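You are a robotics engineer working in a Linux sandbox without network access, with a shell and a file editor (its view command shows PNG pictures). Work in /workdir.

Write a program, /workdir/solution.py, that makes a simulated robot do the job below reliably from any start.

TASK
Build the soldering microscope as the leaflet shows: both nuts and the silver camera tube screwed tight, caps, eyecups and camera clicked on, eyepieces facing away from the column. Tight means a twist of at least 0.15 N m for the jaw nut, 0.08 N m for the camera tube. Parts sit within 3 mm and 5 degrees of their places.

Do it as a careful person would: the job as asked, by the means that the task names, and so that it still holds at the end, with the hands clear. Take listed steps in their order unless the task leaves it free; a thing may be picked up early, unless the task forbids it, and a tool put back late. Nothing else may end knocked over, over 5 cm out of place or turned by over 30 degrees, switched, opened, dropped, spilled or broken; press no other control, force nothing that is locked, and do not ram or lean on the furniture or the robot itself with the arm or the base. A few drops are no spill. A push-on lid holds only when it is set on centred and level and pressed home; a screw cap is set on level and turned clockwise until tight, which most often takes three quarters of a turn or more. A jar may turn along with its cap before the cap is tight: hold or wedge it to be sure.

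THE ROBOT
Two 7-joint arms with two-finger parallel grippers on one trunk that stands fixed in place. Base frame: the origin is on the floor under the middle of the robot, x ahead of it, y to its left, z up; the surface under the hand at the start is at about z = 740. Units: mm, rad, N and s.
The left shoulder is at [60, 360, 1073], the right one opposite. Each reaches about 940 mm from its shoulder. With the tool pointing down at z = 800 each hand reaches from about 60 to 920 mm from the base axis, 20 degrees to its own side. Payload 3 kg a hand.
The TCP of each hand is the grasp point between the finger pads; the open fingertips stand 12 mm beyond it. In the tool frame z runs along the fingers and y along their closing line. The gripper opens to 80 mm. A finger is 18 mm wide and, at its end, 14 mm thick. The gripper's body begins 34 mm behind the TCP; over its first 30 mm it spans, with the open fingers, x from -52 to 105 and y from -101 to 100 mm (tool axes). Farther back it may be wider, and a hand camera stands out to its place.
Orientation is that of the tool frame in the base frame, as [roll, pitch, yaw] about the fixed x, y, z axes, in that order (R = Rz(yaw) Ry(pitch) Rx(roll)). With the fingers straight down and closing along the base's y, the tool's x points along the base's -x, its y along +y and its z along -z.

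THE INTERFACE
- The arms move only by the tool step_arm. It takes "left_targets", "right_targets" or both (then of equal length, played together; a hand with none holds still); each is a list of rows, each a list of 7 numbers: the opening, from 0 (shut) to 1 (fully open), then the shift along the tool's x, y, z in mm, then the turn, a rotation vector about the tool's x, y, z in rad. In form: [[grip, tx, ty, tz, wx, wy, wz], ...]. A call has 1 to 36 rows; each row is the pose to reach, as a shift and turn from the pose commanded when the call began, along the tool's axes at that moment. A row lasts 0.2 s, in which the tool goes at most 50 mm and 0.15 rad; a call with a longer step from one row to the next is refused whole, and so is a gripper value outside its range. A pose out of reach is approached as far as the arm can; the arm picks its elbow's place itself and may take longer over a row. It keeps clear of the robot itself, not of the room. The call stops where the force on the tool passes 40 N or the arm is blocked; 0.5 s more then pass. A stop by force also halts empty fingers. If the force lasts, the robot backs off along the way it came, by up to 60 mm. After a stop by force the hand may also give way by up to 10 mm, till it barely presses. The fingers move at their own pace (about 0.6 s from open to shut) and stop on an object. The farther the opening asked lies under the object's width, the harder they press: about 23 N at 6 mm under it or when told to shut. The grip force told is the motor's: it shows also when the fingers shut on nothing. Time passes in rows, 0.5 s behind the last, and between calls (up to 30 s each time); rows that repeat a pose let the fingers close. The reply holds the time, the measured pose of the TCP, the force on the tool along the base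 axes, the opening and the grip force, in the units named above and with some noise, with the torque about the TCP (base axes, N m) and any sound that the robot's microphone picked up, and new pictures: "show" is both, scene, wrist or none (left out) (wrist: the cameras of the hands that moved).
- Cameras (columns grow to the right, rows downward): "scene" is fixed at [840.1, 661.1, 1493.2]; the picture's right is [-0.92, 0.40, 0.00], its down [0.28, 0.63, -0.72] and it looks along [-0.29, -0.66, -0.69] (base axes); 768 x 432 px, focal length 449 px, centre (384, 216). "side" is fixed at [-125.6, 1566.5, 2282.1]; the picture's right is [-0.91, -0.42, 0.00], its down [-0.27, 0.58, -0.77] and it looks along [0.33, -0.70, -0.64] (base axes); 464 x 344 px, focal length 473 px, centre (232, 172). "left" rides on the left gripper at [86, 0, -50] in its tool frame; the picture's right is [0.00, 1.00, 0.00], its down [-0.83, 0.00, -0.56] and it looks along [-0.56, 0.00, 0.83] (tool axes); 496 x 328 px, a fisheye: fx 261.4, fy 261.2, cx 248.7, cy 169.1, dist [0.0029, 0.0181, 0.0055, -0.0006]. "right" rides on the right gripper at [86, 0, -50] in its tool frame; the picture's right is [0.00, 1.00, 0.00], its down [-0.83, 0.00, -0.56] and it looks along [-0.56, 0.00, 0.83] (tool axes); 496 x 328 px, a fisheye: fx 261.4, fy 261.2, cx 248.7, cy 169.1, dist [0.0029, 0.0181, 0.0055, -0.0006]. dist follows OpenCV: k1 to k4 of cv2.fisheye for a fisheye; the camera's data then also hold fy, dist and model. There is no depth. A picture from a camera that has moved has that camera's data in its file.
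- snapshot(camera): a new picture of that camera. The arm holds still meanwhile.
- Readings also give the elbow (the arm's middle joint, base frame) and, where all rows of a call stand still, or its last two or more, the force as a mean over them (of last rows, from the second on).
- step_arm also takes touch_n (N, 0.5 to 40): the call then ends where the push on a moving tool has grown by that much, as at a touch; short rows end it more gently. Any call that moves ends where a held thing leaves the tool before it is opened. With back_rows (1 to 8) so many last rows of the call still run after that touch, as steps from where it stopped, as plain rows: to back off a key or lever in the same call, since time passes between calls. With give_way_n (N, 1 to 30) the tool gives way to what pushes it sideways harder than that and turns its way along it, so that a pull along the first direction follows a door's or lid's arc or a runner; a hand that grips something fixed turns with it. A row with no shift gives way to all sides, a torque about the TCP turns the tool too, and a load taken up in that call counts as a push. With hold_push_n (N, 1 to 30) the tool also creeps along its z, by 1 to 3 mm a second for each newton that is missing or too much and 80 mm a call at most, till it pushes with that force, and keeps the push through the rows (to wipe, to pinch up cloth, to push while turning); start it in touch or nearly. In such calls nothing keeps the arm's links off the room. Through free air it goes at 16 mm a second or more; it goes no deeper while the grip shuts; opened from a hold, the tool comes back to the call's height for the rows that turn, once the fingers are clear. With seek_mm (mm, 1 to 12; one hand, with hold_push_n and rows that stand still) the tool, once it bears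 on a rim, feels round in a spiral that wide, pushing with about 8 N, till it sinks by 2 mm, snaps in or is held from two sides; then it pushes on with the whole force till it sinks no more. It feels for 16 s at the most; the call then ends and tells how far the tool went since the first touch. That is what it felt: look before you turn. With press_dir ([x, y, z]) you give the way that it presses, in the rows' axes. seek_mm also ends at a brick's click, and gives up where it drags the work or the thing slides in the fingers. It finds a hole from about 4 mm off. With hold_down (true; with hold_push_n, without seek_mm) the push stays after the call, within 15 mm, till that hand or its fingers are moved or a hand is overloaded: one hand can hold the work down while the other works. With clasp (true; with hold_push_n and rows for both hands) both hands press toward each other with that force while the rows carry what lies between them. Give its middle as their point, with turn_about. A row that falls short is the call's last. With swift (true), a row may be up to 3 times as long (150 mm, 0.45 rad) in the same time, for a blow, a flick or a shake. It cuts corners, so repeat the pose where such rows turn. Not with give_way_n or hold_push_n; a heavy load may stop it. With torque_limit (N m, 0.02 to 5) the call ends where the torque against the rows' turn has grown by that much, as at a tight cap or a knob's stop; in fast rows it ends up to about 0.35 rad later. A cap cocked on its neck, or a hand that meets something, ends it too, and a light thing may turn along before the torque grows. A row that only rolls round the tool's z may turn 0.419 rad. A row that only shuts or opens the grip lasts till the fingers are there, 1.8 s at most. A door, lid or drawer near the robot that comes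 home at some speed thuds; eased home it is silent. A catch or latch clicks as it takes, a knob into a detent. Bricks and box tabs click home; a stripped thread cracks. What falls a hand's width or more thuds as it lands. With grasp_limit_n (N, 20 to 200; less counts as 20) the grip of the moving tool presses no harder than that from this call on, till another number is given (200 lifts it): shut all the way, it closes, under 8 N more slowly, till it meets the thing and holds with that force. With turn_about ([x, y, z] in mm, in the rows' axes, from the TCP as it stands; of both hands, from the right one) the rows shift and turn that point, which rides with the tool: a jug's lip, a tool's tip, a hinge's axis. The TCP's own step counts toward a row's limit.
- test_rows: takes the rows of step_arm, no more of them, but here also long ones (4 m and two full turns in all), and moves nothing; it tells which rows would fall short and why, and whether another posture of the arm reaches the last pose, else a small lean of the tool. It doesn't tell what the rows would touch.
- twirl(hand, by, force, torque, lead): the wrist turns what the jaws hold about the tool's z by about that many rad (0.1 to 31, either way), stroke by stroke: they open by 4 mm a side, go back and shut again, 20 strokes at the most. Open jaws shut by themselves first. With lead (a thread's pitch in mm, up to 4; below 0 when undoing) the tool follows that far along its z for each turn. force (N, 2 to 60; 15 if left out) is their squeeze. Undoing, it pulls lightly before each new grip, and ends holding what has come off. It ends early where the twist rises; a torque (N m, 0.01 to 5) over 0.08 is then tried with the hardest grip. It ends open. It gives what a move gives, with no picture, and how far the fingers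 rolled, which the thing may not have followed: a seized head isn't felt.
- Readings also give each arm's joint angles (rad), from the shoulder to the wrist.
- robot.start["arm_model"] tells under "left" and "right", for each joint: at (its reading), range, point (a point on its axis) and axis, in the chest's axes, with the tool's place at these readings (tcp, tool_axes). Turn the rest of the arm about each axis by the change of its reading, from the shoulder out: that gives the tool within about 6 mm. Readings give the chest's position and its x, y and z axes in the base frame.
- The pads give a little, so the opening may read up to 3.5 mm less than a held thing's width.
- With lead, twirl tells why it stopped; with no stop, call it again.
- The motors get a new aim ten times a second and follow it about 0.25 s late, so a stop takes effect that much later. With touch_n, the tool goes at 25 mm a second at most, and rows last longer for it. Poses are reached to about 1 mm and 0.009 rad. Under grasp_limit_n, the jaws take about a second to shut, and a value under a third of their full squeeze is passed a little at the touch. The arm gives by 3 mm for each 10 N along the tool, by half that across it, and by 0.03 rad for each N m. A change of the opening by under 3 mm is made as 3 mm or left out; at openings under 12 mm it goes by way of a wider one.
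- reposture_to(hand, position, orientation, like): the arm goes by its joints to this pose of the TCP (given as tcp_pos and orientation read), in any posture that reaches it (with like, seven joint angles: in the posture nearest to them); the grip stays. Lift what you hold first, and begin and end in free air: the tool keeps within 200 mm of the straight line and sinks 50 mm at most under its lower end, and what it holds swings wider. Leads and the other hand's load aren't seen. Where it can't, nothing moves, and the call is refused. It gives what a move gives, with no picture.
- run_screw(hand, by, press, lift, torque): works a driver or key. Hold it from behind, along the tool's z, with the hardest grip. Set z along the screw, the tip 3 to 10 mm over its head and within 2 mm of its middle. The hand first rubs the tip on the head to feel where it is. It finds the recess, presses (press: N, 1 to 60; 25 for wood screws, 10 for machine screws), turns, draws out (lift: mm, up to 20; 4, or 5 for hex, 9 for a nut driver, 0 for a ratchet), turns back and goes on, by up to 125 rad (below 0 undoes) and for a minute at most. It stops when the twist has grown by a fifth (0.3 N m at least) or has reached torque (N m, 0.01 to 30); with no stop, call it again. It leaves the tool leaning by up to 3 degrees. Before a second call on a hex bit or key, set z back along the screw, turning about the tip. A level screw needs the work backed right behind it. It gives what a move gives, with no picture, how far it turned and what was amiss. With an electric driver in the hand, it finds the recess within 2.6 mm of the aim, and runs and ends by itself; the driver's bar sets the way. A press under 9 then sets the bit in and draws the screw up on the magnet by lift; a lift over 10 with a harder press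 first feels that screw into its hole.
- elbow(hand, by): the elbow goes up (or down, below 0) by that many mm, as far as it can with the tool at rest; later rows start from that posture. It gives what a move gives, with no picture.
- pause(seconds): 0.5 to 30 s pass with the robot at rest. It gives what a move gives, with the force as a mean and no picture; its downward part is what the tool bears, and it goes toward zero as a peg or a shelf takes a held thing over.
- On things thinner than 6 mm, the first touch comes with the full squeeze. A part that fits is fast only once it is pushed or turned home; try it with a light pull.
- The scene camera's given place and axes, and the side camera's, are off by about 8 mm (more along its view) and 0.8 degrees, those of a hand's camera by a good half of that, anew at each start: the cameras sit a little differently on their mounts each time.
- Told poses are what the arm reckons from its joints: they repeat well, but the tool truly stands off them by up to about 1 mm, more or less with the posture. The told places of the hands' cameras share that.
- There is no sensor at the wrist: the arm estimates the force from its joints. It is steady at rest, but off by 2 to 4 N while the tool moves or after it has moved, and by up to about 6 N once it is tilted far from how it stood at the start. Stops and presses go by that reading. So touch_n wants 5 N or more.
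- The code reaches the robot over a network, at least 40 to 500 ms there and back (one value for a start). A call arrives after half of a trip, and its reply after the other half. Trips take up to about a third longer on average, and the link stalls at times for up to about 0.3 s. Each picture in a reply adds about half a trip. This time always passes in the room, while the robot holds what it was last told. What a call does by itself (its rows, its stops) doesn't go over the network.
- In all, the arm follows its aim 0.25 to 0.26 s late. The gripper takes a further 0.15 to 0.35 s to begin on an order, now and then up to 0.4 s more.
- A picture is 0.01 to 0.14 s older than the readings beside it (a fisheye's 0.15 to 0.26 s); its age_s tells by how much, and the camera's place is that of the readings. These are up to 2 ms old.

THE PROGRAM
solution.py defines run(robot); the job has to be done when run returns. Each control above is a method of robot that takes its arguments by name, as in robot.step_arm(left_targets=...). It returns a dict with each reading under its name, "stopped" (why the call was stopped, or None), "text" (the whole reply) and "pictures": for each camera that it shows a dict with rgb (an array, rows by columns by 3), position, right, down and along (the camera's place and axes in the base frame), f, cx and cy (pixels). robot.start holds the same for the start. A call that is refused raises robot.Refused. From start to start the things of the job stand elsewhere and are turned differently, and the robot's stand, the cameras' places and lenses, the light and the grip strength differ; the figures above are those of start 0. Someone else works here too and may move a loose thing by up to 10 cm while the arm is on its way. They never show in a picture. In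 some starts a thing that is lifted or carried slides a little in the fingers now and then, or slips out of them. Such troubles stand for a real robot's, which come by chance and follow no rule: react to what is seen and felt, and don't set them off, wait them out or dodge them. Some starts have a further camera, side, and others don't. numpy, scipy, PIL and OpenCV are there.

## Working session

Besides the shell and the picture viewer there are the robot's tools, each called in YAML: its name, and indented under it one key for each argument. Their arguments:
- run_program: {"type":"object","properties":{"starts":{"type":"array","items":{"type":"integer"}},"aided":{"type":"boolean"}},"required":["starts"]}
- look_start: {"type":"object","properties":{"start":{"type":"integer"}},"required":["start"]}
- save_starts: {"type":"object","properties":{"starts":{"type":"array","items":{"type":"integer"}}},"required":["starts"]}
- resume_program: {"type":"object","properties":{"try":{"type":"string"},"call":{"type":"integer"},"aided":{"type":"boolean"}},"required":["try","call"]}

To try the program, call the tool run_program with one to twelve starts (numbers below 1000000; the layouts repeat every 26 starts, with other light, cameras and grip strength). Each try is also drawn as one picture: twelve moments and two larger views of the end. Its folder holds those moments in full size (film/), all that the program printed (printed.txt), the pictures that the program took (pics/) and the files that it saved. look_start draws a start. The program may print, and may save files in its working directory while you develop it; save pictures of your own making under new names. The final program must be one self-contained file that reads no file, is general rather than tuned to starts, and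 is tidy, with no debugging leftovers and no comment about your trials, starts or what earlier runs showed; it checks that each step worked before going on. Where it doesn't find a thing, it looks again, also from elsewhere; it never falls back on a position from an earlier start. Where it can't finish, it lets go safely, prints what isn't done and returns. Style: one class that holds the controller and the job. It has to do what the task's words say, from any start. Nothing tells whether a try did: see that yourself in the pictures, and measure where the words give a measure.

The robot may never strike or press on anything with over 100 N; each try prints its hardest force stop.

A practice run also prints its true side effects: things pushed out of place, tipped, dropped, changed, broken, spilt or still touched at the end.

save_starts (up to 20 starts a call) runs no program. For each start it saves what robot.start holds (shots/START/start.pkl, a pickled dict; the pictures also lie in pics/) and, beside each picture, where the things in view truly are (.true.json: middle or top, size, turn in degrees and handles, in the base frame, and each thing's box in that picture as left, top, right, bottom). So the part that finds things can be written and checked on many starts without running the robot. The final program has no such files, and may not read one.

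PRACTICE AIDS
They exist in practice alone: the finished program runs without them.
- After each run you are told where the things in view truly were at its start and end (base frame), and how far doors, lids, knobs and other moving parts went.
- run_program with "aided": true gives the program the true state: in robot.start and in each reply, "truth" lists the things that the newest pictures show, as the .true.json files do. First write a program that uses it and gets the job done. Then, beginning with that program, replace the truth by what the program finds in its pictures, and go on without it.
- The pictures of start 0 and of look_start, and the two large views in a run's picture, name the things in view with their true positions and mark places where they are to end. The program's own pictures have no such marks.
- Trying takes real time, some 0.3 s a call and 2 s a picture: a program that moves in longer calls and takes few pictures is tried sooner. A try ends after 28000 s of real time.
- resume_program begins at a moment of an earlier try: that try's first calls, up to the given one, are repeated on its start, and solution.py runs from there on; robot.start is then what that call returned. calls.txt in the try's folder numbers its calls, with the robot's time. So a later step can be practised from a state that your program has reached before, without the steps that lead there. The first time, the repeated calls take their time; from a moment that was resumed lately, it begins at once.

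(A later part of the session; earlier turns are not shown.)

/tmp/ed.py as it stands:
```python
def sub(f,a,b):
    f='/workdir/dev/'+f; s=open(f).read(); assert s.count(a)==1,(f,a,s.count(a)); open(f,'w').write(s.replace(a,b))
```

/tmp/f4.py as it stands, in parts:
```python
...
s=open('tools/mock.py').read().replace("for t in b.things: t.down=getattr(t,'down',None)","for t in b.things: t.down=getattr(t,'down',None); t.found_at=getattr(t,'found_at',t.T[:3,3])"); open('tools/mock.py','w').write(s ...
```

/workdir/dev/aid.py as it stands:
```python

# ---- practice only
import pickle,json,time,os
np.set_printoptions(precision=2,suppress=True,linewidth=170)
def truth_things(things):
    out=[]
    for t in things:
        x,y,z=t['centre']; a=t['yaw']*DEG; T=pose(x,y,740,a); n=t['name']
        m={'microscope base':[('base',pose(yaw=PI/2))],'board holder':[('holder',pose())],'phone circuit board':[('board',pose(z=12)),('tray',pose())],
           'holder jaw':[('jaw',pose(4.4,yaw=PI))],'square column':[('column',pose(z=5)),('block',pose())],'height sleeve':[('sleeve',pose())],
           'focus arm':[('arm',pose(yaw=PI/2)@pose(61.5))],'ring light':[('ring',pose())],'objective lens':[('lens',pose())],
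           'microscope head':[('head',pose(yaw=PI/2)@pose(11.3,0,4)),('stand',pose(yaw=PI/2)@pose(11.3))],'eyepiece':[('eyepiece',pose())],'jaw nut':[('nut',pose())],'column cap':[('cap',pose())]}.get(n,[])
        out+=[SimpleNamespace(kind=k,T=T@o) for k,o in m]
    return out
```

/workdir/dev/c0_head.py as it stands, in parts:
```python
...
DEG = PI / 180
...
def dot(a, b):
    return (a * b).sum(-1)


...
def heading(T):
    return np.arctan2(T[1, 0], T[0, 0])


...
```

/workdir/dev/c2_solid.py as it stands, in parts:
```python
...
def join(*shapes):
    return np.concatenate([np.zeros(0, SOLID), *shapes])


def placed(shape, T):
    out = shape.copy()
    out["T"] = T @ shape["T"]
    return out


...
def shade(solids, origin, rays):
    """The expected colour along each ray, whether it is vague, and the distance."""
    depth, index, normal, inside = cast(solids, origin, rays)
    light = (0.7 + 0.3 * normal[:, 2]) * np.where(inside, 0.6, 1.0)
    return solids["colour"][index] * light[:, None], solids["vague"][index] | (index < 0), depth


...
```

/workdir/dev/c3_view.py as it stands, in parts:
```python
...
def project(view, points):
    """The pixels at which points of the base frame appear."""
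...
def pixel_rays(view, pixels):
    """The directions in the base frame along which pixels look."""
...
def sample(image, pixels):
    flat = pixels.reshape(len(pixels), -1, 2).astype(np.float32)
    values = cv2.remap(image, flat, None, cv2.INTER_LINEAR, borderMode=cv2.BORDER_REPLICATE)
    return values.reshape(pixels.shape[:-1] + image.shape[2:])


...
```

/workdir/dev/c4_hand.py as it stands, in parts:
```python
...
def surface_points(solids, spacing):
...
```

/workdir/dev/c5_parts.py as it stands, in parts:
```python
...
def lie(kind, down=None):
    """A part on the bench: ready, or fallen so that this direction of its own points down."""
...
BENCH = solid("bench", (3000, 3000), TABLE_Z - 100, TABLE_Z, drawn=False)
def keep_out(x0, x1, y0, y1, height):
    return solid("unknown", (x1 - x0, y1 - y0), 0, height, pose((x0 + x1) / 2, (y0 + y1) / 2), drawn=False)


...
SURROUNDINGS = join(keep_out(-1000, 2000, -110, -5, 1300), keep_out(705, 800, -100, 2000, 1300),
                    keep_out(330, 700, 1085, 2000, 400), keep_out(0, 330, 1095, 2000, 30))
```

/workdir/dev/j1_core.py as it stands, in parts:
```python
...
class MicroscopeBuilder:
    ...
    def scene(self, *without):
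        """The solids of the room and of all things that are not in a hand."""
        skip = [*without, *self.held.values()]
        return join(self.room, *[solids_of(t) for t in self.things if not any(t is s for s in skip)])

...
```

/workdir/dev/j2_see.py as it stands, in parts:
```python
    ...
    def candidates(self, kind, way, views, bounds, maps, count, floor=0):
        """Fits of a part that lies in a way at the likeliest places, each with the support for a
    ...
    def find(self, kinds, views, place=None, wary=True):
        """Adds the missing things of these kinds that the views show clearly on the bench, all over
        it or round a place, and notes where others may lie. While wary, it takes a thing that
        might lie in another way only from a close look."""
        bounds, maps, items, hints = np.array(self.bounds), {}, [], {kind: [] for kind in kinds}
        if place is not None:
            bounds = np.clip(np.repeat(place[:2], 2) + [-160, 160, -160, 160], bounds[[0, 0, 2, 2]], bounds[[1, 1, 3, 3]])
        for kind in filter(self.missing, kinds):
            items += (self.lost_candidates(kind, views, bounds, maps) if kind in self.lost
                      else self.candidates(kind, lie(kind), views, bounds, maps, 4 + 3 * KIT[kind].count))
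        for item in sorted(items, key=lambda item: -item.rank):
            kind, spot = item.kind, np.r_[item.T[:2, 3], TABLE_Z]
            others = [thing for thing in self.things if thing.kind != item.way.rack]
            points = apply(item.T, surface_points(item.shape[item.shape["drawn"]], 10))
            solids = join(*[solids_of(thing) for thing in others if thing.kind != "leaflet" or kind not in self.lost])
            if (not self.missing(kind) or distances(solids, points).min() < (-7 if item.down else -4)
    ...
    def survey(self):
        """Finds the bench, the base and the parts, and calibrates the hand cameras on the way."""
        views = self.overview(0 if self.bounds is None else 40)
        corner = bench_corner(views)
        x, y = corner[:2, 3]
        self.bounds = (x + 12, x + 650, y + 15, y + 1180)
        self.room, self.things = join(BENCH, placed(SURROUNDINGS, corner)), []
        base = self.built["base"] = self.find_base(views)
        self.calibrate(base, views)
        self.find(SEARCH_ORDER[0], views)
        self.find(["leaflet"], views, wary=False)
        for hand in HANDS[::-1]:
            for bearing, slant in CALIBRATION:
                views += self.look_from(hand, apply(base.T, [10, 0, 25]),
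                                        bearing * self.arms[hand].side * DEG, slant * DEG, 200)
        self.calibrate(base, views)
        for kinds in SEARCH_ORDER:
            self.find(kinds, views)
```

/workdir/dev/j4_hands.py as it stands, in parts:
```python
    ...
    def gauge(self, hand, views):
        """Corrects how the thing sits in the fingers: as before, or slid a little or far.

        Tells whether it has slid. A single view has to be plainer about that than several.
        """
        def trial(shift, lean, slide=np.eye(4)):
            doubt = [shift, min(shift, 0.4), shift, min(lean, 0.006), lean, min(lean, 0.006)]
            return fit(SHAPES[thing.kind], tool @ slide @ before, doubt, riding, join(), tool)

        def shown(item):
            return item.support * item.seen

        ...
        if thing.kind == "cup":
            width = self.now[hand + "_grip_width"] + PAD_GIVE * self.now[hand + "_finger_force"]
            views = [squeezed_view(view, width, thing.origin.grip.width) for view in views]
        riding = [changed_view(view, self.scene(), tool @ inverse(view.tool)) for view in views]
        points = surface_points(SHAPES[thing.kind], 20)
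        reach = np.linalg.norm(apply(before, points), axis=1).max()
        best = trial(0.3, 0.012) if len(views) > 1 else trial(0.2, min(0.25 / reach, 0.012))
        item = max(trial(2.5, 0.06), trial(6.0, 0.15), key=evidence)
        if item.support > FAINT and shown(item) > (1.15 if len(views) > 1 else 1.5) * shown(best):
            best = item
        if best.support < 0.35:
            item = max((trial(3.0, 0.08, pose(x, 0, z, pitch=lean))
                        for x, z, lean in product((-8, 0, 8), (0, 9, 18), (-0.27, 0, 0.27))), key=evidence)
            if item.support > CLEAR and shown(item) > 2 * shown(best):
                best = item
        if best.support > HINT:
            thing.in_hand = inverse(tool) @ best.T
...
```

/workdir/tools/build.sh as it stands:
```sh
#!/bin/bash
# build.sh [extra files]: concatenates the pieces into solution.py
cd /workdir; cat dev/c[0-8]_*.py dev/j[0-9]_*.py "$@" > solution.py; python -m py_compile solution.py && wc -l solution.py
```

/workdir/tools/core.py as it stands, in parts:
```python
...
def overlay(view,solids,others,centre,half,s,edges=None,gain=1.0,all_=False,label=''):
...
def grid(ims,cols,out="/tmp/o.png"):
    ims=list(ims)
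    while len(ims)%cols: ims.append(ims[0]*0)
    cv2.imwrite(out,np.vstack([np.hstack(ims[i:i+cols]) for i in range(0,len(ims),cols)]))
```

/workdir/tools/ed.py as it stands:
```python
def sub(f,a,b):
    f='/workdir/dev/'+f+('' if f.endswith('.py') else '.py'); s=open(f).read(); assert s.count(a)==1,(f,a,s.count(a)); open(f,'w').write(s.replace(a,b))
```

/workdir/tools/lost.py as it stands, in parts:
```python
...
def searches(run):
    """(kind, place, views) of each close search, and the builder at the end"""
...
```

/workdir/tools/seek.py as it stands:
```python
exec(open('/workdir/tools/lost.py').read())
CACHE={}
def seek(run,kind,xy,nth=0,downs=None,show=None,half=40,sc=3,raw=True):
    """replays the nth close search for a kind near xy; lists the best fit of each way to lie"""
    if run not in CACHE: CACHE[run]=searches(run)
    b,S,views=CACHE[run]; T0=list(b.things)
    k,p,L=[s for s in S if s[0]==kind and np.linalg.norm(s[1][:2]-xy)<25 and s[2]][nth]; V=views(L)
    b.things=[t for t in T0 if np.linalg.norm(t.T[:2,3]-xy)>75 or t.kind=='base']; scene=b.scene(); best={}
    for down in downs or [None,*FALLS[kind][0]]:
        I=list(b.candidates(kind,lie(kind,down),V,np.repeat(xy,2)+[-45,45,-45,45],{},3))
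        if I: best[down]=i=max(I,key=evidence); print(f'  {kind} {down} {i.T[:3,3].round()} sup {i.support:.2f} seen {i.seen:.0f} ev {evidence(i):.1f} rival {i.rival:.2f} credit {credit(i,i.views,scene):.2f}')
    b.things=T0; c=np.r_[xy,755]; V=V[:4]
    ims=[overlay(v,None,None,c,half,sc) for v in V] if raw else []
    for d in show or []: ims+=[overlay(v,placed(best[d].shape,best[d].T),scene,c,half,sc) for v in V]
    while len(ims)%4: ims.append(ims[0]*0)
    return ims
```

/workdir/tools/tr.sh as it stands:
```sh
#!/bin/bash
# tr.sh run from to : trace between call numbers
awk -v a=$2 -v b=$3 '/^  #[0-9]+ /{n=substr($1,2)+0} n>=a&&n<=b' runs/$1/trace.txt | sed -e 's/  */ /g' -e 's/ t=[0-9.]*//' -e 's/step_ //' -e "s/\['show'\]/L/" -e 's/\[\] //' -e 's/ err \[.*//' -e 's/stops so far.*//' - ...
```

View /tmp/o.png

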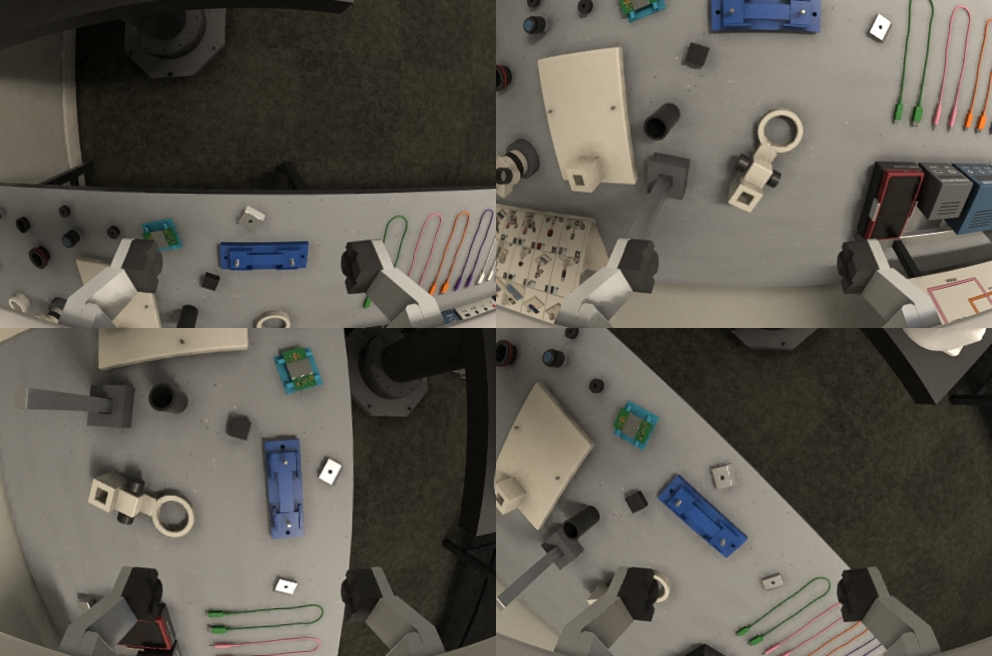

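```bash
cd /workdir; export OMP_NUM_THREADS=1 OPENBLAS_NUM_THREADS=1; grep -n "bounds" dev/j*.py | cut -c1-170; cat dev/c4_hand.py | sed -n 25,60p
cat > /tmp/e.py <<'EOF'
exec(open('tools/ed.py').read())
sub('c5_parts','''                    keep_out(330, 700, 1085, 2000, 400), keep_out(0, 330, 1095, 2000, 30))''','''                    keep_out(330, 700, 1085, 2000, 400))''')
sub('j2_see','''self.bounds = (x + 12, x + 650, y + 15, y + 1180)''','''self.bounds = (x + 8, x + 650, y + 15, y + 1110)''')
sub('j2_see','''            bounds = np.clip(np.repeat(place[:2], 2) + [-160, 160, -160, 160], bounds[[0, 0, 2, 2]], bounds[[1, 1, 3, 3]])''','''            bounds = np.clip(np.repeat(place[:2], 2) + [-160, 160, -160, 160],
                             bounds[[0, 0, 2, 2]], bounds[[1, 1, 3, 3]] + [0, 0, 90, 90])''')
sub('j4_hands','''        Tells whether it has slid. A single view has to be plainer about that than several.''','''        Tells whether it has slid. That has to be plainer in a single view, or for a cup, which is soft.''')
sub('j4_hands','''shown(item) > (1.15 if len(views) > 1 else 1.5) * shown(best):''','''shown(item) > (1.15 if len(views) > 1 and thing.kind != "cup" else 1.5) * shown(best):''')
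EOF
python /tmp/e.py; tools/build.sh dev/aid.py dev/log.py; grep -h "slid cup" runs/03[358]_*/trace.txt | head -30; grep -c "" /dev/null; for r in runs/03[358]_*; do echo $r $(grep -c "inserted False" $r/trace.txt) $(tr ';' '\n' < $r/brief.txt | grep "not in" | cut -d: -f2 | tr '\n' ','); done
```

```text
dev/j1_core.py:22:        self.room, self.bounds = UNSEEN_ROOM, None
dev/j2_see.py:69:        for T in likely_poses(SHAPES["base"], 1, views, self.bounds, {}, 3, self.room):
dev/j2_see.py:78:    def candidates(self, kind, way, views, bounds, maps, count, floor=0):
dev/j2_see.py:84:        for T in likely_poses(way.shape, way.turns, views, bounds, maps, count, scene, floor):
dev/j2_see.py:93:    def lost_candidates(self, kind, views, bounds, maps):
dev/j2_see.py:97:            items += self.candidates(kind, lie(kind, down), views, bounds, maps, 2 if floor else 4, floor)
dev/j2_see.py:119:        bounds, maps, items, hints = np.array(self.bounds), {}, [], {kind: [] for kind in kinds}
dev/j2_see.py:121:            bounds = np.clip(np.repeat(place[:2], 2) + [-160, 160, -160, 160], bounds[[0, 0, 2, 2]], bounds[[1, 1, 3, 3]])
dev/j2_see.py:123:            items += (self.lost_candidates(kind, views, bounds, maps) if kind in self.lost
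dev/j2_see.py:124:                      else self.candidates(kind, lie(kind), views, bounds, maps, 4 + 3 * KIT[kind].count))
dev/j2_see.py:171:        views = self.overview(0 if self.bounds is None else 40)
dev/j2_see.py:174:        self.bounds = (x + 12, x + 650, y + 15, y + 1180)
dev/j3_plan.py:90:        grid = bench_grid((self.bounds[0] + 45, 760, -400, 400), 15).reshape(-1, 3)
    points = []
    for s in solids:
        runs = [np.linspace(-1, 1, int(np.ceil(2 * half / spacing)) + 1) for half in s["half"]]
        grid = np.stack(np.meshgrid(*runs), -1).reshape(-1, 3)
        grid = grid[abs(grid).max(1) > 0.999]
        if s["round"]:
            grid[:, :2] = unit(grid[:, :2]) * abs(grid[:, :2]).max(1, keepdims=True)
        points.append(apply(s["T"], grid * s["half"]))
    return np.vstack(points)


WRIST = join(solid("unknown", (62, 204), -105, -64), solid("unknown", 50, -150, -105),
             solid("unknown", (45, 12), -100, -72, pose(50)),
             solid("unknown", (33, 36), -82, -45, pose(-36)), solid("unknown", (40, 30), -86, -47, pose(89)))
WRIST_POINTS = np.vstack([surface_points(WRIST[:3], 22), surface_points(WRIST[3:], 12)])


def hand_points(opening):
    """Points all over the gripper and its camera, the body's first and the fingers' second."""
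    solids = hand_solids(opening)
    return np.vstack([WRIST_POINTS, surface_points(solids[:1], 12)]), surface_points(solids[1:], 9)


BALL_RADII = np.array([85, 80, 80, 75, 70, 55, 55, 65, 60, 75])


def arm_balls(arm, q):
    """The centres of balls that cover the links, from the upper arm down, and the tool poses."""
    points, axes, tools = arm_links(arm, q)
    shoulder, elbow, wrist = points[:, 0], points[:, 3], points[:, 4]
    fore, flange = wrist - elbow, tools[:, :3, 3] - 160 * tools[:, :3, 2]
    centres = [(shoulder + elbow) / 2, elbow - 40 * axes[:, 3], elbow + 40 * axes[:, 3],
               elbow + 0.3 * fore, elbow + 0.6 * fore, wrist - 70 * axes[:, 5],
               wrist + 70 * axes[:, 5], wrist, flange - 70 * tools[:, :3, 2], flange]
    return np.stack(centres, 1), tools
2480 solution.py
* slid cup [0.9 4.6 0.1]
* slid cup [-0.3  3.3 -0.1]
* slid cup [ 1.8 -1.4  1. ]
* slid cup [ 1.8 -1.4  2.1]
* slid cup [ 1.  -0.2  4.6]
* slid cup [ 4.7 25.5  1.1]
* slid cup [ 1.4 29.8  7.7]
* slid cup [ 1.  21.6 12.9]
* slid cup [ 4.5 26.1  8.4]
* slid cup [ 1.6 -1.3  1. ]
* slid cup [ 0.4 -0.1  5.3]
* slid cup [1.8 2.4 1.5]
* slid cup [-0.6  3.9 -0.9]
* slid cup [ 2.2 -1.5  1.3]
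* slid cup [ 3.7 -2.7  6.3]
* slid cup [-2.4  1.5 -1.6]
* slid cup [ 1.9 -1.8  2.2]
* slid cup [-0.1  0.1  2.3]
* slid cup [ 1.8 -1.5  1.7]
* slid cup [-1.7  1.6  1.4]
* slid cup [ 2.2 -2.   0.7]
* slid cup [ 2.4 30.4  4.8]
* slid cup [ 5.9 25.8  6.6]
* slid cup [11.7 22.7  2.6]
* slid cup [11.2 22.8  1.8]
* slid cup [ 5.6 -6.2  9.5]
* slid cup [ -7.5   5.2 -13.4]
* slid cup [ 5.8 -6.3  9.1]
* slid cup [-6.3  4.6 -8.1]
* slid cup [-1.2  1.  -0.6]
0
runs/033_start104 3 column, column, second cup,
runs/033_start105 0
runs/033_start106 12 column, column, column, column, column, column, column, column, column, column, column, column,
runs/033_start107 5 column, first cup, first cup, first cup, first cup,
runs/033_start108 0
runs/033_start109 1 first cup,
runs/033_start110 0
runs/033_start111 4 column, column, column, column,
runs/033_start112 1 second cup,
runs/033_start122 0
runs/035_start113 4 cap, cap, cap, cap,
runs/035_start114 20 column, column, column, column, column, column, column, column, column, column, column, column, column, column, column, column, column, column, column, column, #1227 TROUBLE the eyepiece is not in the fingers,
runs/035_start115 0 #150 TROUBLE the jaw is not in the fingers,
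runs/035_start116 0
runs/038_start117 4 first cup, first cup, first cup, first cup,
runs/038_start118 0
runs/038_start119 0
```

run_program:
  starts: [144,120,121,123,124,125]

```text
start 144: the program ran to its end; ended at 1893 s after 882 calls; force stops 0; side effects: none; picture: runs/039_start144/film.png
truly, at the start (base frame, mm): microscope base middle [750.0, 49.0, 775.0], turned -92.0 degrees; board holder middle [595.0, 357.0, 758.0], turned -89.0 degrees; phone circuit board middle [561.0, 174.0, 754.0], turned -76.0 degrees; holder jaw middle [520.0, 334.0, 745.0], turned -31.0 degrees; holder jaw middle [601.0, 535.0, 745.0], turned -113.0 degrees; square column middle [854.0, 196.0, 845.0], turned -103.0 degrees; height sleeve middle [749.0, 206.0, 775.0], turned -125.0 degrees; focus arm middle [816.0, 359.0, 769.0], turned -119.0 degrees; ring light middle [832.0, -322.0, 758.0], turned 51.0 degrees; objective lens middle [642.0, -146.0, 754.0], turned 170.0 degrees; microscope head middle [812.0, -143.0, 806.0], turned -127.0 degrees; eyepiece middle [544.0, -259.0, 763.0], turned -111.0 degrees; eyepiece middle [570.0, -14.0, 763.0], turned 109.0 degrees; jaw nut middle [558.0, 78.0, 747.0], turned 54.0 degrees; jaw nut middle [522.0, -32.0, 747.0], turned 95.0 degrees; column cap middle [655.0, 258.0, 748.0], turned -111.0 degrees
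truly, at the end (base frame, mm): microscope base middle [750.0, 49.0, 775.0], turned -92.0 degrees; board holder middle [726.0, 50.0, 778.0], turned -92.0 degrees; phone circuit board middle [726.0, 50.0, 780.0], turned -92.0 degrees; holder jaw middle [724.0, 7.0, 785.0], turned -92.0 degrees; holder jaw middle [727.0, 93.0, 785.0], turned 88.0 degrees; square column middle [834.0, 47.0, 860.0], turned -92.0 degrees; height sleeve middle [834.0, 47.0, 845.0], turned -67.0 degrees; focus arm middle [771.0, 50.0, 908.0], turned -92.0 degrees; ring light middle [725.0, 51.0, 886.0], turned 78.0 degrees; objective lens middle [726.0, 52.0, 901.0], turned 171.0 degrees; microscope head middle [714.0, 52.0, 956.0], turned -91.0 degrees; eyepiece middle [672.0, 22.0, 1012.0], turned -58.0 degrees; eyepiece middle [673.0, 84.0, 1012.0], turned -51.0 degrees; jaw nut middle [724.0, 3.0, 797.0], turned -20.0 degrees; jaw nut middle [727.0, 97.0, 797.0], turned -107.0 degrees; column cap middle [833.0, 48.0, 956.0], turned 88.0 degrees
#47 SEARCH ['jaw'] [599. 531.]; #284 SCREWED first nut 3 -2.5; #384 SCREWED second nut 3 0.3; #672 SCREWED tube 3 -0.9; #810 not in: first cup
calls 882 clock 1892.8 cpu 241

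start 120: the program ran to its end; ended at 1906 s after 910 calls; force stops 0; side effects: none; picture: runs/039_start120/film.png
truly, at the start (base frame, mm): microscope base middle [594.0, -46.0, 775.0], turned -84.0 degrees; board holder middle [589.0, 255.0, 758.0], turned -103.0 degrees; phone circuit board middle [495.0, 140.0, 754.0], turned -95.0 degrees; holder jaw middle [564.0, 387.0, 745.0], turned -123.0 degrees; holder jaw middle [414.0, 187.0, 745.0], turned 86.0 degrees; square column middle [739.0, 132.0, 845.0], turned -101.0 degrees; height sleeve middle [849.0, 38.0, 775.0], turned 119.0 degrees; focus arm middle [730.0, 304.0, 769.0], turned 40.0 degrees; ring light middle [777.0, -377.0, 758.0], turned 117.0 degrees; objective lens middle [484.0, -459.0, 754.0], turned 89.0 degrees; microscope head middle [725.0, -213.0, 806.0], turned -86.0 degrees; eyepiece middle [639.0, -259.0, 763.0], turned -98.0 degrees; eyepiece middle [764.0, -109.0, 763.0], turned -132.0 degrees; jaw nut middle [561.0, 112.0, 747.0], turned -58.0 degrees; jaw nut middle [460.0, -182.0, 747.0], turned 89.0 degrees; column cap middle [427.0, -84.0, 748.0], turned 83.0 degrees
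truly, at the end (base frame, mm): microscope base middle [594.0, -46.0, 775.0], turned -84.0 degrees; board holder middle [569.0, -49.0, 778.0], turned -85.0 degrees; phone circuit board middle [569.0, -48.0, 780.0], turned -85.0 degrees; holder jaw middle [564.0, -6.0, 785.0], turned 95.0 degrees; holder jaw middle [573.0, -91.0, 785.0], turned -84.0 degrees; square column middle [677.0, -37.0, 860.0], turned -84.0 degrees; height sleeve middle [677.0, -37.0, 845.0], turned -160.0 degrees; focus arm middle [615.0, -43.0, 908.0], turned -84.0 degrees; ring light middle [569.0, -47.0, 886.0], turned 153.0 degrees; objective lens middle [569.0, -47.0, 901.0], turned 139.0 degrees; microscope head middle [557.0, -48.0, 956.0], turned -83.0 degrees; eyepiece middle [520.0, -83.0, 1012.0], turned -54.0 degrees; eyepiece middle [513.0, -22.0, 1012.0], turned 58.0 degrees; jaw nut middle [573.0, -96.0, 797.0], turned -137.0 degrees; jaw nut middle [564.0, -2.0, 797.0], turned 132.0 degrees; column cap middle [676.0, -37.0, 956.0], turned 96.0 degrees
#52 SEARCH ['jaw', 'tube'] [562. 385.]; #60 SEARCH ['jaw', 'tube'] [415. 192.]; #68 SEARCH ['tube'] [560. 380.]; #77 SEARCH ['tube'] [ 650. -423.]; #317 SCREWED first nut 3 -2.9; #444 SCREWED second nut 3 -2.5; #735 SCREWED tube 3 -1.3
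calls 910 clock 1905.5 cpu 265

start 121: the program ran to its end; ended at 1766 s after 894 calls; force stops 0; side effects: none; picture: runs/039_start121/film.png
truly, at the start (base frame, mm): microscope base middle [499.0, 35.0, 775.0], turned -90.0 degrees; board holder middle [357.0, 349.0, 758.0], turned 21.0 degrees; phone circuit board middle [292.0, 168.0, 754.0], turned -91.0 degrees; holder jaw middle [325.0, 80.0, 745.0], turned -123.0 degrees; holder jaw middle [775.0, 244.0, 745.0], turned -150.0 degrees; square column middle [564.0, 234.0, 845.0], turned -79.0 degrees; height sleeve middle [751.0, 177.0, 775.0], turned 117.0 degrees; focus arm middle [525.0, 396.0, 769.0], turned -177.0 degrees; ring light middle [483.0, -359.0, 758.0], turned -126.0 degrees; objective lens middle [245.0, -205.0, 754.0], turned -43.0 degrees; microscope head middle [565.0, -147.0, 806.0], turned -76.0 degrees; eyepiece middle [520.0, -268.0, 763.0], turned 123.0 degrees; eyepiece middle [278.0, -78.0, 763.0], turned 44.0 degrees; jaw nut middle [263.0, 16.0, 747.0], turned 177.0 degrees; jaw nut middle [427.0, 214.0, 747.0], turned -19.0 degrees; column cap middle [372.0, -99.0, 748.0], turned -125.0 degrees
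truly, at the end (base frame, mm): microscope base middle [499.0, 35.0, 775.0], turned -90.0 degrees; board holder middle [474.0, 35.0, 778.0], turned -90.0 degrees; phone circuit board middle [474.0, 35.0, 780.0], turned -90.0 degrees; holder jaw middle [474.0, -8.0, 785.0], turned -90.0 degrees; holder jaw middle [474.0, 78.0, 785.0], turned 90.0 degrees; square column middle [583.0, 36.0, 860.0], turned -180.0 degrees; height sleeve middle [583.0, 37.0, 845.0], turned 73.0 degrees; focus arm middle [520.0, 36.0, 908.0], turned -90.0 degrees; ring light middle [473.0, 36.0, 886.0], turned -111.0 degrees; objective lens middle [474.0, 37.0, 901.0], turned 10.0 degrees; microscope head middle [462.0, 37.0, 956.0], turned -89.0 degrees; eyepiece middle [422.0, 5.0, 1012.0], turned -144.0 degrees; eyepiece middle [421.0, 67.0, 1012.0], turned 36.0 degrees; jaw nut middle [474.0, -12.0, 797.0], turned 45.0 degrees; jaw nut middle [474.0, 82.0, 797.0], turned -77.0 degrees; column cap middle [582.0, 37.0, 956.0], turned 90.0 degrees
#52 SEARCH ['jaw'] [772. 242.]; #296 SCREWED first nut 3 -2.5; #426 SCREWED second nut 3 -2.5; #716 SCREWED tube 3 -1.3
calls 894 clock 1765.6 cpu 250

start 123: the program ran to its end; ended at 1914 s after 930 calls; force stops 0; side effects: none; picture: runs/039_start123/film.png
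truly, at the start (base frame, mm): microscope base middle [535.0, 26.0, 775.0], turned -90.0 degrees; board holder middle [461.0, 275.0, 758.0], turned -78.0 degrees; phone circuit board middle [352.0, 141.0, 754.0], turned -84.0 degrees; holder jaw middle [324.0, 239.0, 745.0], turned -17.0 degrees; holder jaw middle [437.0, 454.0, 745.0], turned -137.0 degrees; square column middle [565.0, 203.0, 845.0], turned -59.0 degrees; height sleeve middle [737.0, 229.0, 775.0], turned -165.0 degrees; focus arm middle [567.0, 427.0, 769.0], turned 175.0 degrees; ring light middle [469.0, -404.0, 758.0], turned -10.0 degrees; objective lens middle [383.0, -342.0, 754.0], turned -156.0 degrees; microscope head middle [626.0, -156.0, 806.0], turned -96.0 degrees; eyepiece middle [354.0, -253.0, 763.0], turned -154.0 degrees; eyepiece middle [494.0, -301.0, 763.0], turned -149.0 degrees; jaw nut middle [323.0, 25.0, 747.0], turned -166.0 degrees; jaw nut middle [371.0, -49.0, 747.0], turned -168.0 degrees; column cap middle [729.0, 101.0, 748.0], turned -37.0 degrees
truly, at the end (base frame, mm): microscope base middle [535.0, 25.0, 775.0], turned -90.0 degrees; board holder middle [510.0, 25.0, 778.0], turned -90.0 degrees; phone circuit board middle [510.0, 25.0, 780.0], turned -90.0 degrees; holder jaw middle [510.0, -18.0, 785.0], turned -90.0 degrees; holder jaw middle [510.0, 68.0, 785.0], turned 90.0 degrees; square column middle [619.0, 26.0, 860.0], turned -90.0 degrees; height sleeve middle [620.0, 26.0, 845.0], turned 118.0 degrees; focus arm middle [556.0, 26.0, 908.0], turned -90.0 degrees; ring light middle [510.0, 26.0, 886.0], turned 21.0 degrees; objective lens middle [510.0, 27.0, 901.0], turned -97.0 degrees; microscope head middle [499.0, 27.0, 956.0], turned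 -91.0 degrees; eyepiece middle [458.0, 58.0, 1012.0], turned 157.0 degrees; eyepiece middle [457.0, -4.0, 1012.0], turned -68.0 degrees; jaw nut middle [510.0, -22.0, 797.0], turned 127.0 degrees; jaw nut middle [510.0, 72.0, 797.0], turned -145.0 degrees; column cap middle [618.0, 27.0, 956.0], turned -91.0 degrees
#294 SCREWED first nut 3 -2.9; #421 SCREWED second nut 3 -2.5; #717 SCREWED tube 3 -2.1; #849 slid eyepiece [ 4 -4 -4]
calls 930 clock 1914.0 cpu 269

start 124: the program ran to its end; ended at 2041 s after 1034 calls; force stops 0; side effects: none; picture: runs/039_start124/film.png
truly, at the start (base frame, mm): microscope base middle [547.0, 4.0, 775.0], turned -96.0 degrees; board holder middle [461.0, 255.0, 758.0], turned -85.0 degrees; phone circuit board middle [354.0, 215.0, 754.0], turned -88.0 degrees; holder jaw middle [389.0, 389.0, 745.0], turned -161.0 degrees; holder jaw middle [341.0, 326.0, 745.0], turned -73.0 degrees; square column middle [607.0, 163.0, 845.0], turned -89.0 degrees; height sleeve middle [756.0, 83.0, 775.0], turned -27.0 degrees; focus arm middle [666.0, 339.0, 769.0], turned -145.0 degrees; ring light middle [664.0, -296.0, 758.0], turned -90.0 degrees; objective lens middle [417.0, -286.0, 754.0], turned 63.0 degrees; microscope head middle [589.0, -189.0, 806.0], turned -90.0 degrees; eyepiece middle [475.0, -409.0, 763.0], turned -170.0 degrees; eyepiece middle [363.0, -49.0, 763.0], turned -129.0 degrees; jaw nut middle [343.0, 100.0, 747.0], turned 93.0 degrees; jaw nut middle [429.0, -180.0, 747.0], turned -138.0 degrees; column cap middle [534.0, 144.0, 748.0], turned 61.0 degrees
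truly, at the end (base frame, mm): microscope base middle [548.0, 5.0, 775.0], turned -96.0 degrees; board holder middle [523.0, 8.0, 778.0], turned -97.0 degrees; phone circuit board middle [522.0, 8.0, 780.0], turned -97.0 degrees; holder jaw middle [528.0, 51.0, 785.0], turned 83.0 degrees; holder jaw middle [517.0, -34.0, 785.0], turned -97.0 degrees; square column middle [631.0, -5.0, 860.0], turned -96.0 degrees; height sleeve middle [632.0, -5.0, 845.0], turned -18.0 degrees; focus arm middle [568.0, 2.0, 908.0], turned -96.0 degrees; ring light middle [522.0, 8.0, 886.0], turned 156.0 degrees; objective lens middle [523.0, 8.0, 901.0], turned 97.0 degrees; microscope head middle [511.0, 9.0, 956.0], turned -98.0 degrees; eyepiece middle [467.0, -16.0, 1012.0], turned -100.0 degrees; eyepiece middle [475.0, 45.0, 1012.0], turned 50.0 degrees; jaw nut middle [528.0, 54.0, 797.0], turned 74.0 degrees; jaw nut middle [517.0, -39.0, 797.0], turned 168.0 degrees; column cap middle [630.0, -4.0, 956.0], turned -7.0 degrees
#51 SEARCH ['jaw'] [343. 322.]; #399 SCREWED first nut 3 -2.8; #404 TROUBLE the nut is not where it was; #404 SEARCH ['nut'] [343. 100.]; #412 SEARCH ['nut'] [404.  65.]; #545 SCREWED second nut 3 -2.5; #836 SCREWED tube 3 -1.3
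calls 1034 clock 2040.8 cpu 289

start 125: the program ran to its end; ended at 1805 s after 877 calls; force stops 0; side effects: none; picture: runs/039_start125/film.png
truly, at the start (base frame, mm): microscope base middle [629.0, -19.0, 775.0], turned -90.0 degrees; board holder middle [562.0, 272.0, 758.0], turned 1.0 degrees; phone circuit board middle [482.0, 167.0, 754.0], turned -94.0 degrees; holder jaw middle [923.0, 326.0, 745.0], turned 10.0 degrees; holder jaw middle [625.0, 403.0, 745.0], turned -44.0 degrees; square column middle [854.0, 117.0, 845.0], turned -99.0 degrees; height sleeve middle [834.0, 32.0, 775.0], turned 29.0 degrees; focus arm middle [708.0, 297.0, 769.0], turned 174.0 degrees; ring light middle [796.0, -343.0, 758.0], turned -94.0 degrees; objective lens middle [572.0, -160.0, 754.0], turned 65.0 degrees; microscope head middle [702.0, -211.0, 806.0], turned -102.0 degrees; eyepiece middle [802.0, -233.0, 763.0], turned 98.0 degrees; eyepiece middle [714.0, -357.0, 763.0], turned -67.0 degrees; jaw nut middle [556.0, 115.0, 747.0], turned -11.0 degrees; jaw nut middle [514.0, -393.0, 747.0], turned -1.0 degrees; column cap middle [588.0, 174.0, 748.0], turned -111.0 degrees
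truly, at the end (base frame, mm): microscope base middle [628.0, -18.0, 775.0], turned -91.0 degrees; board holder middle [603.0, -18.0, 778.0], turned 89.0 degrees; phone circuit board middle [603.0, -17.0, 780.0], turned -91.0 degrees; holder jaw middle [604.0, 26.0, 785.0], turned 89.0 degrees; holder jaw middle [602.0, -60.0, 785.0], turned -91.0 degrees; square column middle [713.0, -19.0, 860.0], turned -91.0 degrees; height sleeve middle [713.0, -19.0, 845.0], turned -61.0 degrees; focus arm middle [650.0, -18.0, 908.0], turned -91.0 degrees; ring light middle [825.0, -301.0, 758.0], turned -94.0 degrees; objective lens middle [572.0, -160.0, 754.0], turned 65.0 degrees; microscope head middle [702.0, -211.0, 806.0], turned -102.0 degrees; eyepiece middle [802.0, -233.0, 763.0], turned 98.0 degrees; eyepiece middle [714.0, -357.0, 763.0], turned -67.0 degrees; jaw nut middle [604.0, 29.0, 797.0], turned 4.0 degrees; jaw nut middle [603.0, -65.0, 797.0], turned 4.0 degrees; column cap middle [713.0, -19.0, 956.0], turned -92.0 degrees
Stopped, as a ring is not found. Not done: ring, lens, head, tube, camera, first eyepiece, second eyepiece, first cup, second cup.
#52 SEARCH ['jaw'] [628. 400.]; #297 SCREWED first nut 3 -2.9; #428 SCREWED second nut 3 -2.9; #471 ASIDE sleeve [558. 380.]; #570 TROUBLE the ring is not where it was; #572 SEARCH ['ring'] [ 796. -344.]; #644 SEARCH ['ring'] [ 887. -503.]; #678 SEARCH ['ring'] [ 825. -301.]; #684 SEARCH ['ring'] [ 892. -513.]; #719 SEARCH ['ring'] [ 825. -301.]; #760 SEARCH ['ring'] [ 826. -301.]; #766 SEARCH ['ring'] [ 897. -518.]; #835 SEARCH ['ring'] [ 826. -302.]
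calls 877 clock 1805.4 cpu 309
```

```bash
cd /workdir; export OMP_NUM_THREADS=1 OPENBLAS_NUM_THREADS=1; tools/tr.sh 039_start125 562 770 260 | grep -E "SEARCH|cand|pick|TROUB" | head -30; tools/tr.sh 039_start125 678 685 130
cat > /tmp/t.py <<'EOF'
exec(open('/workdir/tools/lost.py').read())
b,S,views=searches('039_start125'); ims=[]
for k,p,L in S:
    if k=='ring' and abs(p[1]+320)<30:
        print(p,len(L)); ims+=[overlay(v,None,None,np.r_[825,-301,760],60,2) for v in views(L)]
while len(ims)%4: ims.append(ims[0]*0)
grid(ims[:12],4)
EOF
python /tmp/t.py
```

```text
* pick ring [ 795.48 -344.05 739.85] right 0 [ 0. 0. 39.3] 0.0 0.1 1.1
 [171] pick ring sup 0.51 seen 165 move [ 0.3 -0.01 0.08 -0. -0. -0. ]
 [172] pick ring sup 0.08 seen 205 move [-1.62 -3.86 -0.32 0. -0. 0. ]
* TROUBLE the ring is not where it was
* SEARCH ['ring'] [ 796. -344.]
 cand ring 825,-302,-0:0.16/389 654,-301,20d(0.99,0,-0.14):0.11/256 830,-243,2d(0.99,0,-0.14):0.11/256 667,-322,19d(0.99,0,-0.14):0.09/343 669,-253,0d(0.99,0,-0.14):0.08/177
 cand ring 825,-301,-1d(0,0,1):0.13/249 848,490,1d(0.99,0,-0.14):0.11/125 904,492,1d(0.99,0,-0.14):0.11/98 797,486,-0d(0.99,0,-0.14):0.09/149 871,-504,-0d(0.99,0,-0.14):0.10/50
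 cand ring 887,-503,35d(0.99,0,-0.14):0.29/79 847,471,-1d(0.99,0,-0.14):0.11/111 825,-302,-0:0.07/303 792,485,0d(0.99,0,-0.14):0.08/151 874,-498,-0d(0.99,0,-0.14):0.10/47
* SEARCH ['ring'] [ 887. -503.]
 cand ring 825,-301,-2d(0,0,1):0.27/244 892,-513,35d(0.99,0,-0.14):0.25/63 852,489,1d(0.99,0,-0.14):0.10/96 668,-142,-0d(0.99,0,-0.14):0.08/203 809,489,1d(0.99,0,-0.14):0.07/111
* SEARCH ['ring'] [ 825. -301.]
 cand ring 888,-172,20d(0.99,0,-0.14):0.18/112 838,-239,1d(0.99,0,-0.14):0.09/285 825,-302,-0:0.08/441 835,-420,2d(0.99,0,-0.14):0.08/244 745,-268,-1d(0.99,0,-0.14):0.06/313
* SEARCH ['ring'] [ 892. -513.]
 cand ring 825,-301,-2d(0,0,1):0.31/220 856,473,-0d(0.99,0,-0.14):0.09/116 875,-501,-0d(0.99,0,-0.14):0.09/45 801,488,0d(0.99,0,-0.14):0.08/77 898,488,0d(0.99,0,-0.14):0.07/72
* SEARCH ['ring'] [ 825. -301.]
 cand ring 825,-302,-0:0.12/444 883,-171,0d(0.99,0,-0.14):0.12/116 829,-242,-0d(0.99,0,-0.14):0.09/285 879,-377,19d(0.99,0,-0.14):0.09/185 888,-195,19d(0.99,0,-0.14):0.08/128
 cand ring 826,-301,-2d(0,0,1):0.30/256 897,-518,35d(0.99,0,-0.14):0.18/62 897,483,-0d(0.99,0,-0.14):0.11/81 872,-506,-0d(0.99,0,-0.14):0.12/53 801,488,-0d(0.99,0,-0.14):0.10/81
* SEARCH ['ring'] [ 826. -301.]
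 cand ring 825,-302,-0:0.10/439 830,-238,-1d(0.99,0,-0.14):0.09/286 832,-426,2d(0.99,0,-0.14):0.08/213 880,-170,-1d(0.99,0,-0.14):0.06/127 887,-329,20d(0.99,0,-0.14):0.05/247
* SEARCH ['ring'] [ 897. -518.]
 #678 r L p=[ 508. -301. 1058.5] F=[-0.7 0.6 -0.3] Tz=-0.03 w=68.6 g=0.1 
 cand ring 825,-301,-2d(0,0,1):0.27/244 892,-513,35d(0.99,0,-0.14):0.25/63 852,489,1d(0.99,0,-0.14):0.10/96 668,-142,-0d(0.99,0,-0
* SEARCH ['ring'] [ 825. -301.]
 #679 repos r p=[ 821.2 -290.5 857.4] F=[ 1. -0.5 0.8] Tz=0.07 w=68.6 g=0.0 
 #680 r L p=[ 821.2 -290.5 857.9] F=[ 0.6 -0.6 0.8] Tz=0.01 w=68.6 g=0.1 
 #681 repos r p=[ 790.3 -302.3 854. ] F=[0.3 0.6 0.1] Tz=-0.1 w=68.6 g=0.2 
 #682 r L p=[ 790.1 -302.3 853.4] F=[0.4 0.7 0.1] Tz=-0.07 w=68.6 g=0.0 
 #683 repos r p=[ 818.8 -312.1 857.9] F=[-0.2 0.9 0.5] Tz=-0.04 w=68.6 g=0.1 
 #684 r L p=[ 818.9 -311.9 858.1] F=[-0.1 0.7 0.6] Tz=-0.05 w=68.6 g=0.2 
 cand ring 888,-172,20d(0.99,0,-0.14):0.18/112 838,-239,1d(0.99,0,-0.14):0.09/285 825,-302,-0:0.08/441 835,-420,2d(0.99,0,-0.14):0
* SEARCH ['ring'] [ 892. -513.]
 #685 repos r p=[ 638.7 -357.5 1196.1] F=[0.9 0.9 0.4] Tz=-0.08 w=68.6 g=0.1 
[ 796. -344.  740.] 3
[ 825. -301.  740.] 3
[ 825. -301.  740.] 3
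[ 826. -301.  740.] 3
[ 826. -302.  740.] 3
```

View /tmp/o.png

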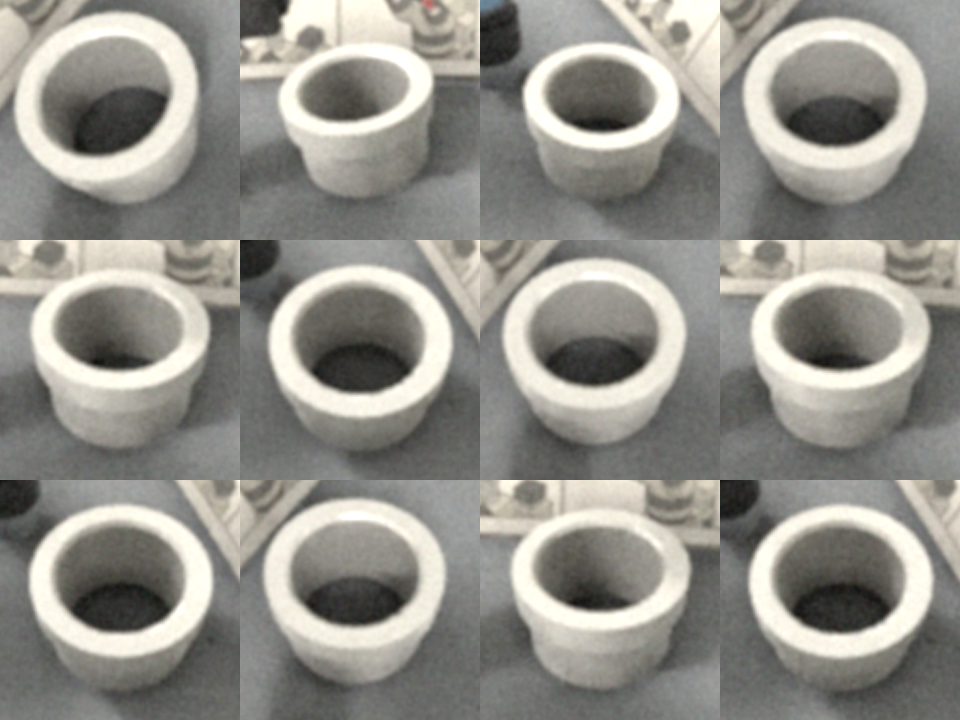

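```bash
cd /workdir; export OMP_NUM_THREADS=1 OPENBLAS_NUM_THREADS=1; 
cat > /tmp/t.py <<'EOF'
exec(open('/workdir/tools/seek.py').read())
xy=np.array([825,-301]); ims=seek('039_start125','ring',xy,0,show=[None],half=60,sc=2,raw=False)
b,S,views=CACHE['039_start125']; k,p,L=[s for s in S if s[0]=='ring' and np.linalg.norm(s[1][:2]-xy)<25][0]; V=views(L); scene=b.scene()
it=max(b.candidates('ring',lie('ring'),V,np.repeat(xy,2)+[-45,45,-45,45],{},3),key=evidence); solids=placed(it.shape,it.T)
for view in V:
    corners, eye = project(view, surface_points(solids, 15)), view.T[:3, 3]
    runs = np.linspace(corners.min(0) - 25, corners.max(0) + 25, 40).T
    pixels = np.stack(np.meshgrid(*runs), -1).reshape(-1, 2); others=join(scene, view.blockers)
    behind, unknown, far = shade(others, eye, pixel_rays(view, pixels))
    colour, vague, depth = shade(join(solids, others), eye, pixel_rays(view, pixels))
    error, change = np.log((sample(view.image, pixels) + 1) / behind), np.minimum(np.log(colour / behind),0)
    around, telling = (depth == far) & ~unknown, (dot(change, change) > 0.8) & ~vague & ~unknown
    error -= np.median(error[around], 0); v=(dot(error, change) > 0.5 * dot(change, change)); print(telling.sum(),v[telling].sum())
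    im=(colour*110).clip(0,255); im[telling&~v]=(255,0,0); im[telling&v]=(0,255,0); ims.append(cv2.resize(im.reshape(40,40,3).astype(np.uint8),ims[0].shape[:2],interpolation=0))
ims.append(ims[0]*0); grid(ims,4)
print([t.T.round(2) for t in b.things if t.kind=='leaflet'])
EOF
python /tmp/t.py
```

```text
  ring None [ 826. -302.  740.] sup 0.52 seen 452 ev 11.1 rival 0.00 credit 1.00
  ring (0.99, 0, -0.14) [ 824. -298.  739.] sup 0.12 seen 371 ev 2.4 rival 0.10 credit 1.00
  ring (0, 0, 1) [ 826. -299.  740.] sup 0.14 seen 624 ev 3.5 rival 0.00 credit 1.00Traceback (most recent call last):
  File "/tmp/t.py", line 4, in <module>
    it=max(b.candidates('ring',lie('ring'),V,np.repeat(xy,2)+[-45,45,-45,45],{},3),key=evidence); solids=placed(it.shape,it.T)
ValueError: max() iterable argument is empty
```

View /tmp/o.png

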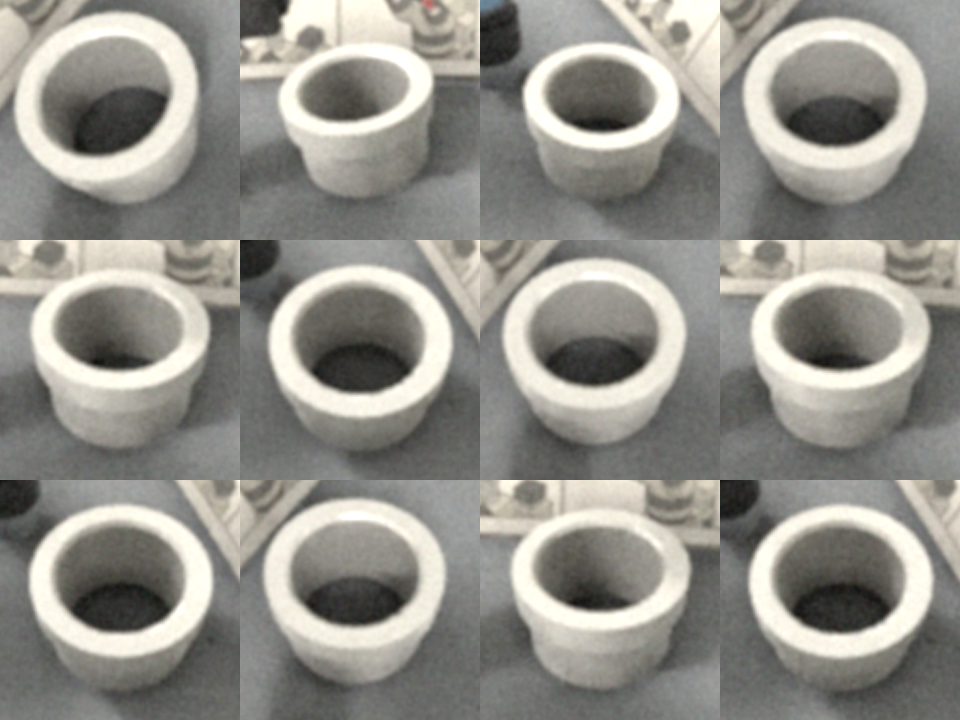

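```bash
cd /workdir; export OMP_NUM_THREADS=1 OPENBLAS_NUM_THREADS=1; 
cat > /tmp/t.py <<'EOF'
exec(open('/workdir/tools/seek.py').read())
xy=np.array([825,-301]); b,S,views=searches('039_start125'); k,p,L=[s for s in S if s[0]=='ring' and np.linalg.norm(s[1][:2]-xy)<25][0]; V=views(L)
for t in b.things:
    if np.linalg.norm(t.T[:2,3]-xy)<300 : print(t.kind,t.T[:3,3].round(),round(heading(t.T)/DEG))
near=[t for t in b.things if np.linalg.norm(t.T[:2,3]-xy)<300]
grid([overlay(v,join(*map(solids_of,near)),BENCH,np.r_[xy,760],150,1.3) for v in V],3)
EOF
python /tmp/t.py; grep -E "cand (leaflet|cup|camera|tube)" runs/039_start125/trace.txt | cut -c1-250
```

```text
head [ 713. -214.  744.] -12
stand [ 713. -214.  740.] -12
leaflet [ 878. -346.  741.] -1
eyepiece [ 714. -359.  740.] 0
cup [ 653. -317.  739.] 0
eyepiece [ 802. -234.  740.] 0
lens [ 573. -160.  739.] 0
camera [ 535. -249.  740.] 0
tube [ 576. -323.  753.] 57
ring [ 826. -302.  777.] -180
  cand leaflet 878,-346,1:0.52/168 977,485,-0:0.14/76 514,-144,0:0.12/248 512,74,0:0.12/277 738,-121,-0:0.10/253
  cand camera 535,-249,-0:0.55/279 790,-340,-0:0.17/224 572,-155,0:0.15/516 709,-364,0:0.12/267 657,-315,-0:0.11/267
  cand cup 478,-179,-1:0.66/483 653,-317,-1:0.66/436 589,168,-0:0.27/455 718,-363,0:0.22/362 571,-167,0:0.22/505
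  cand tube 565,-336,-0:0.43/111 625,398,-0:0.25/100 684,274,0:0.21/51 747,-356,0:0.19/62 491,222,0:0.16/112
```

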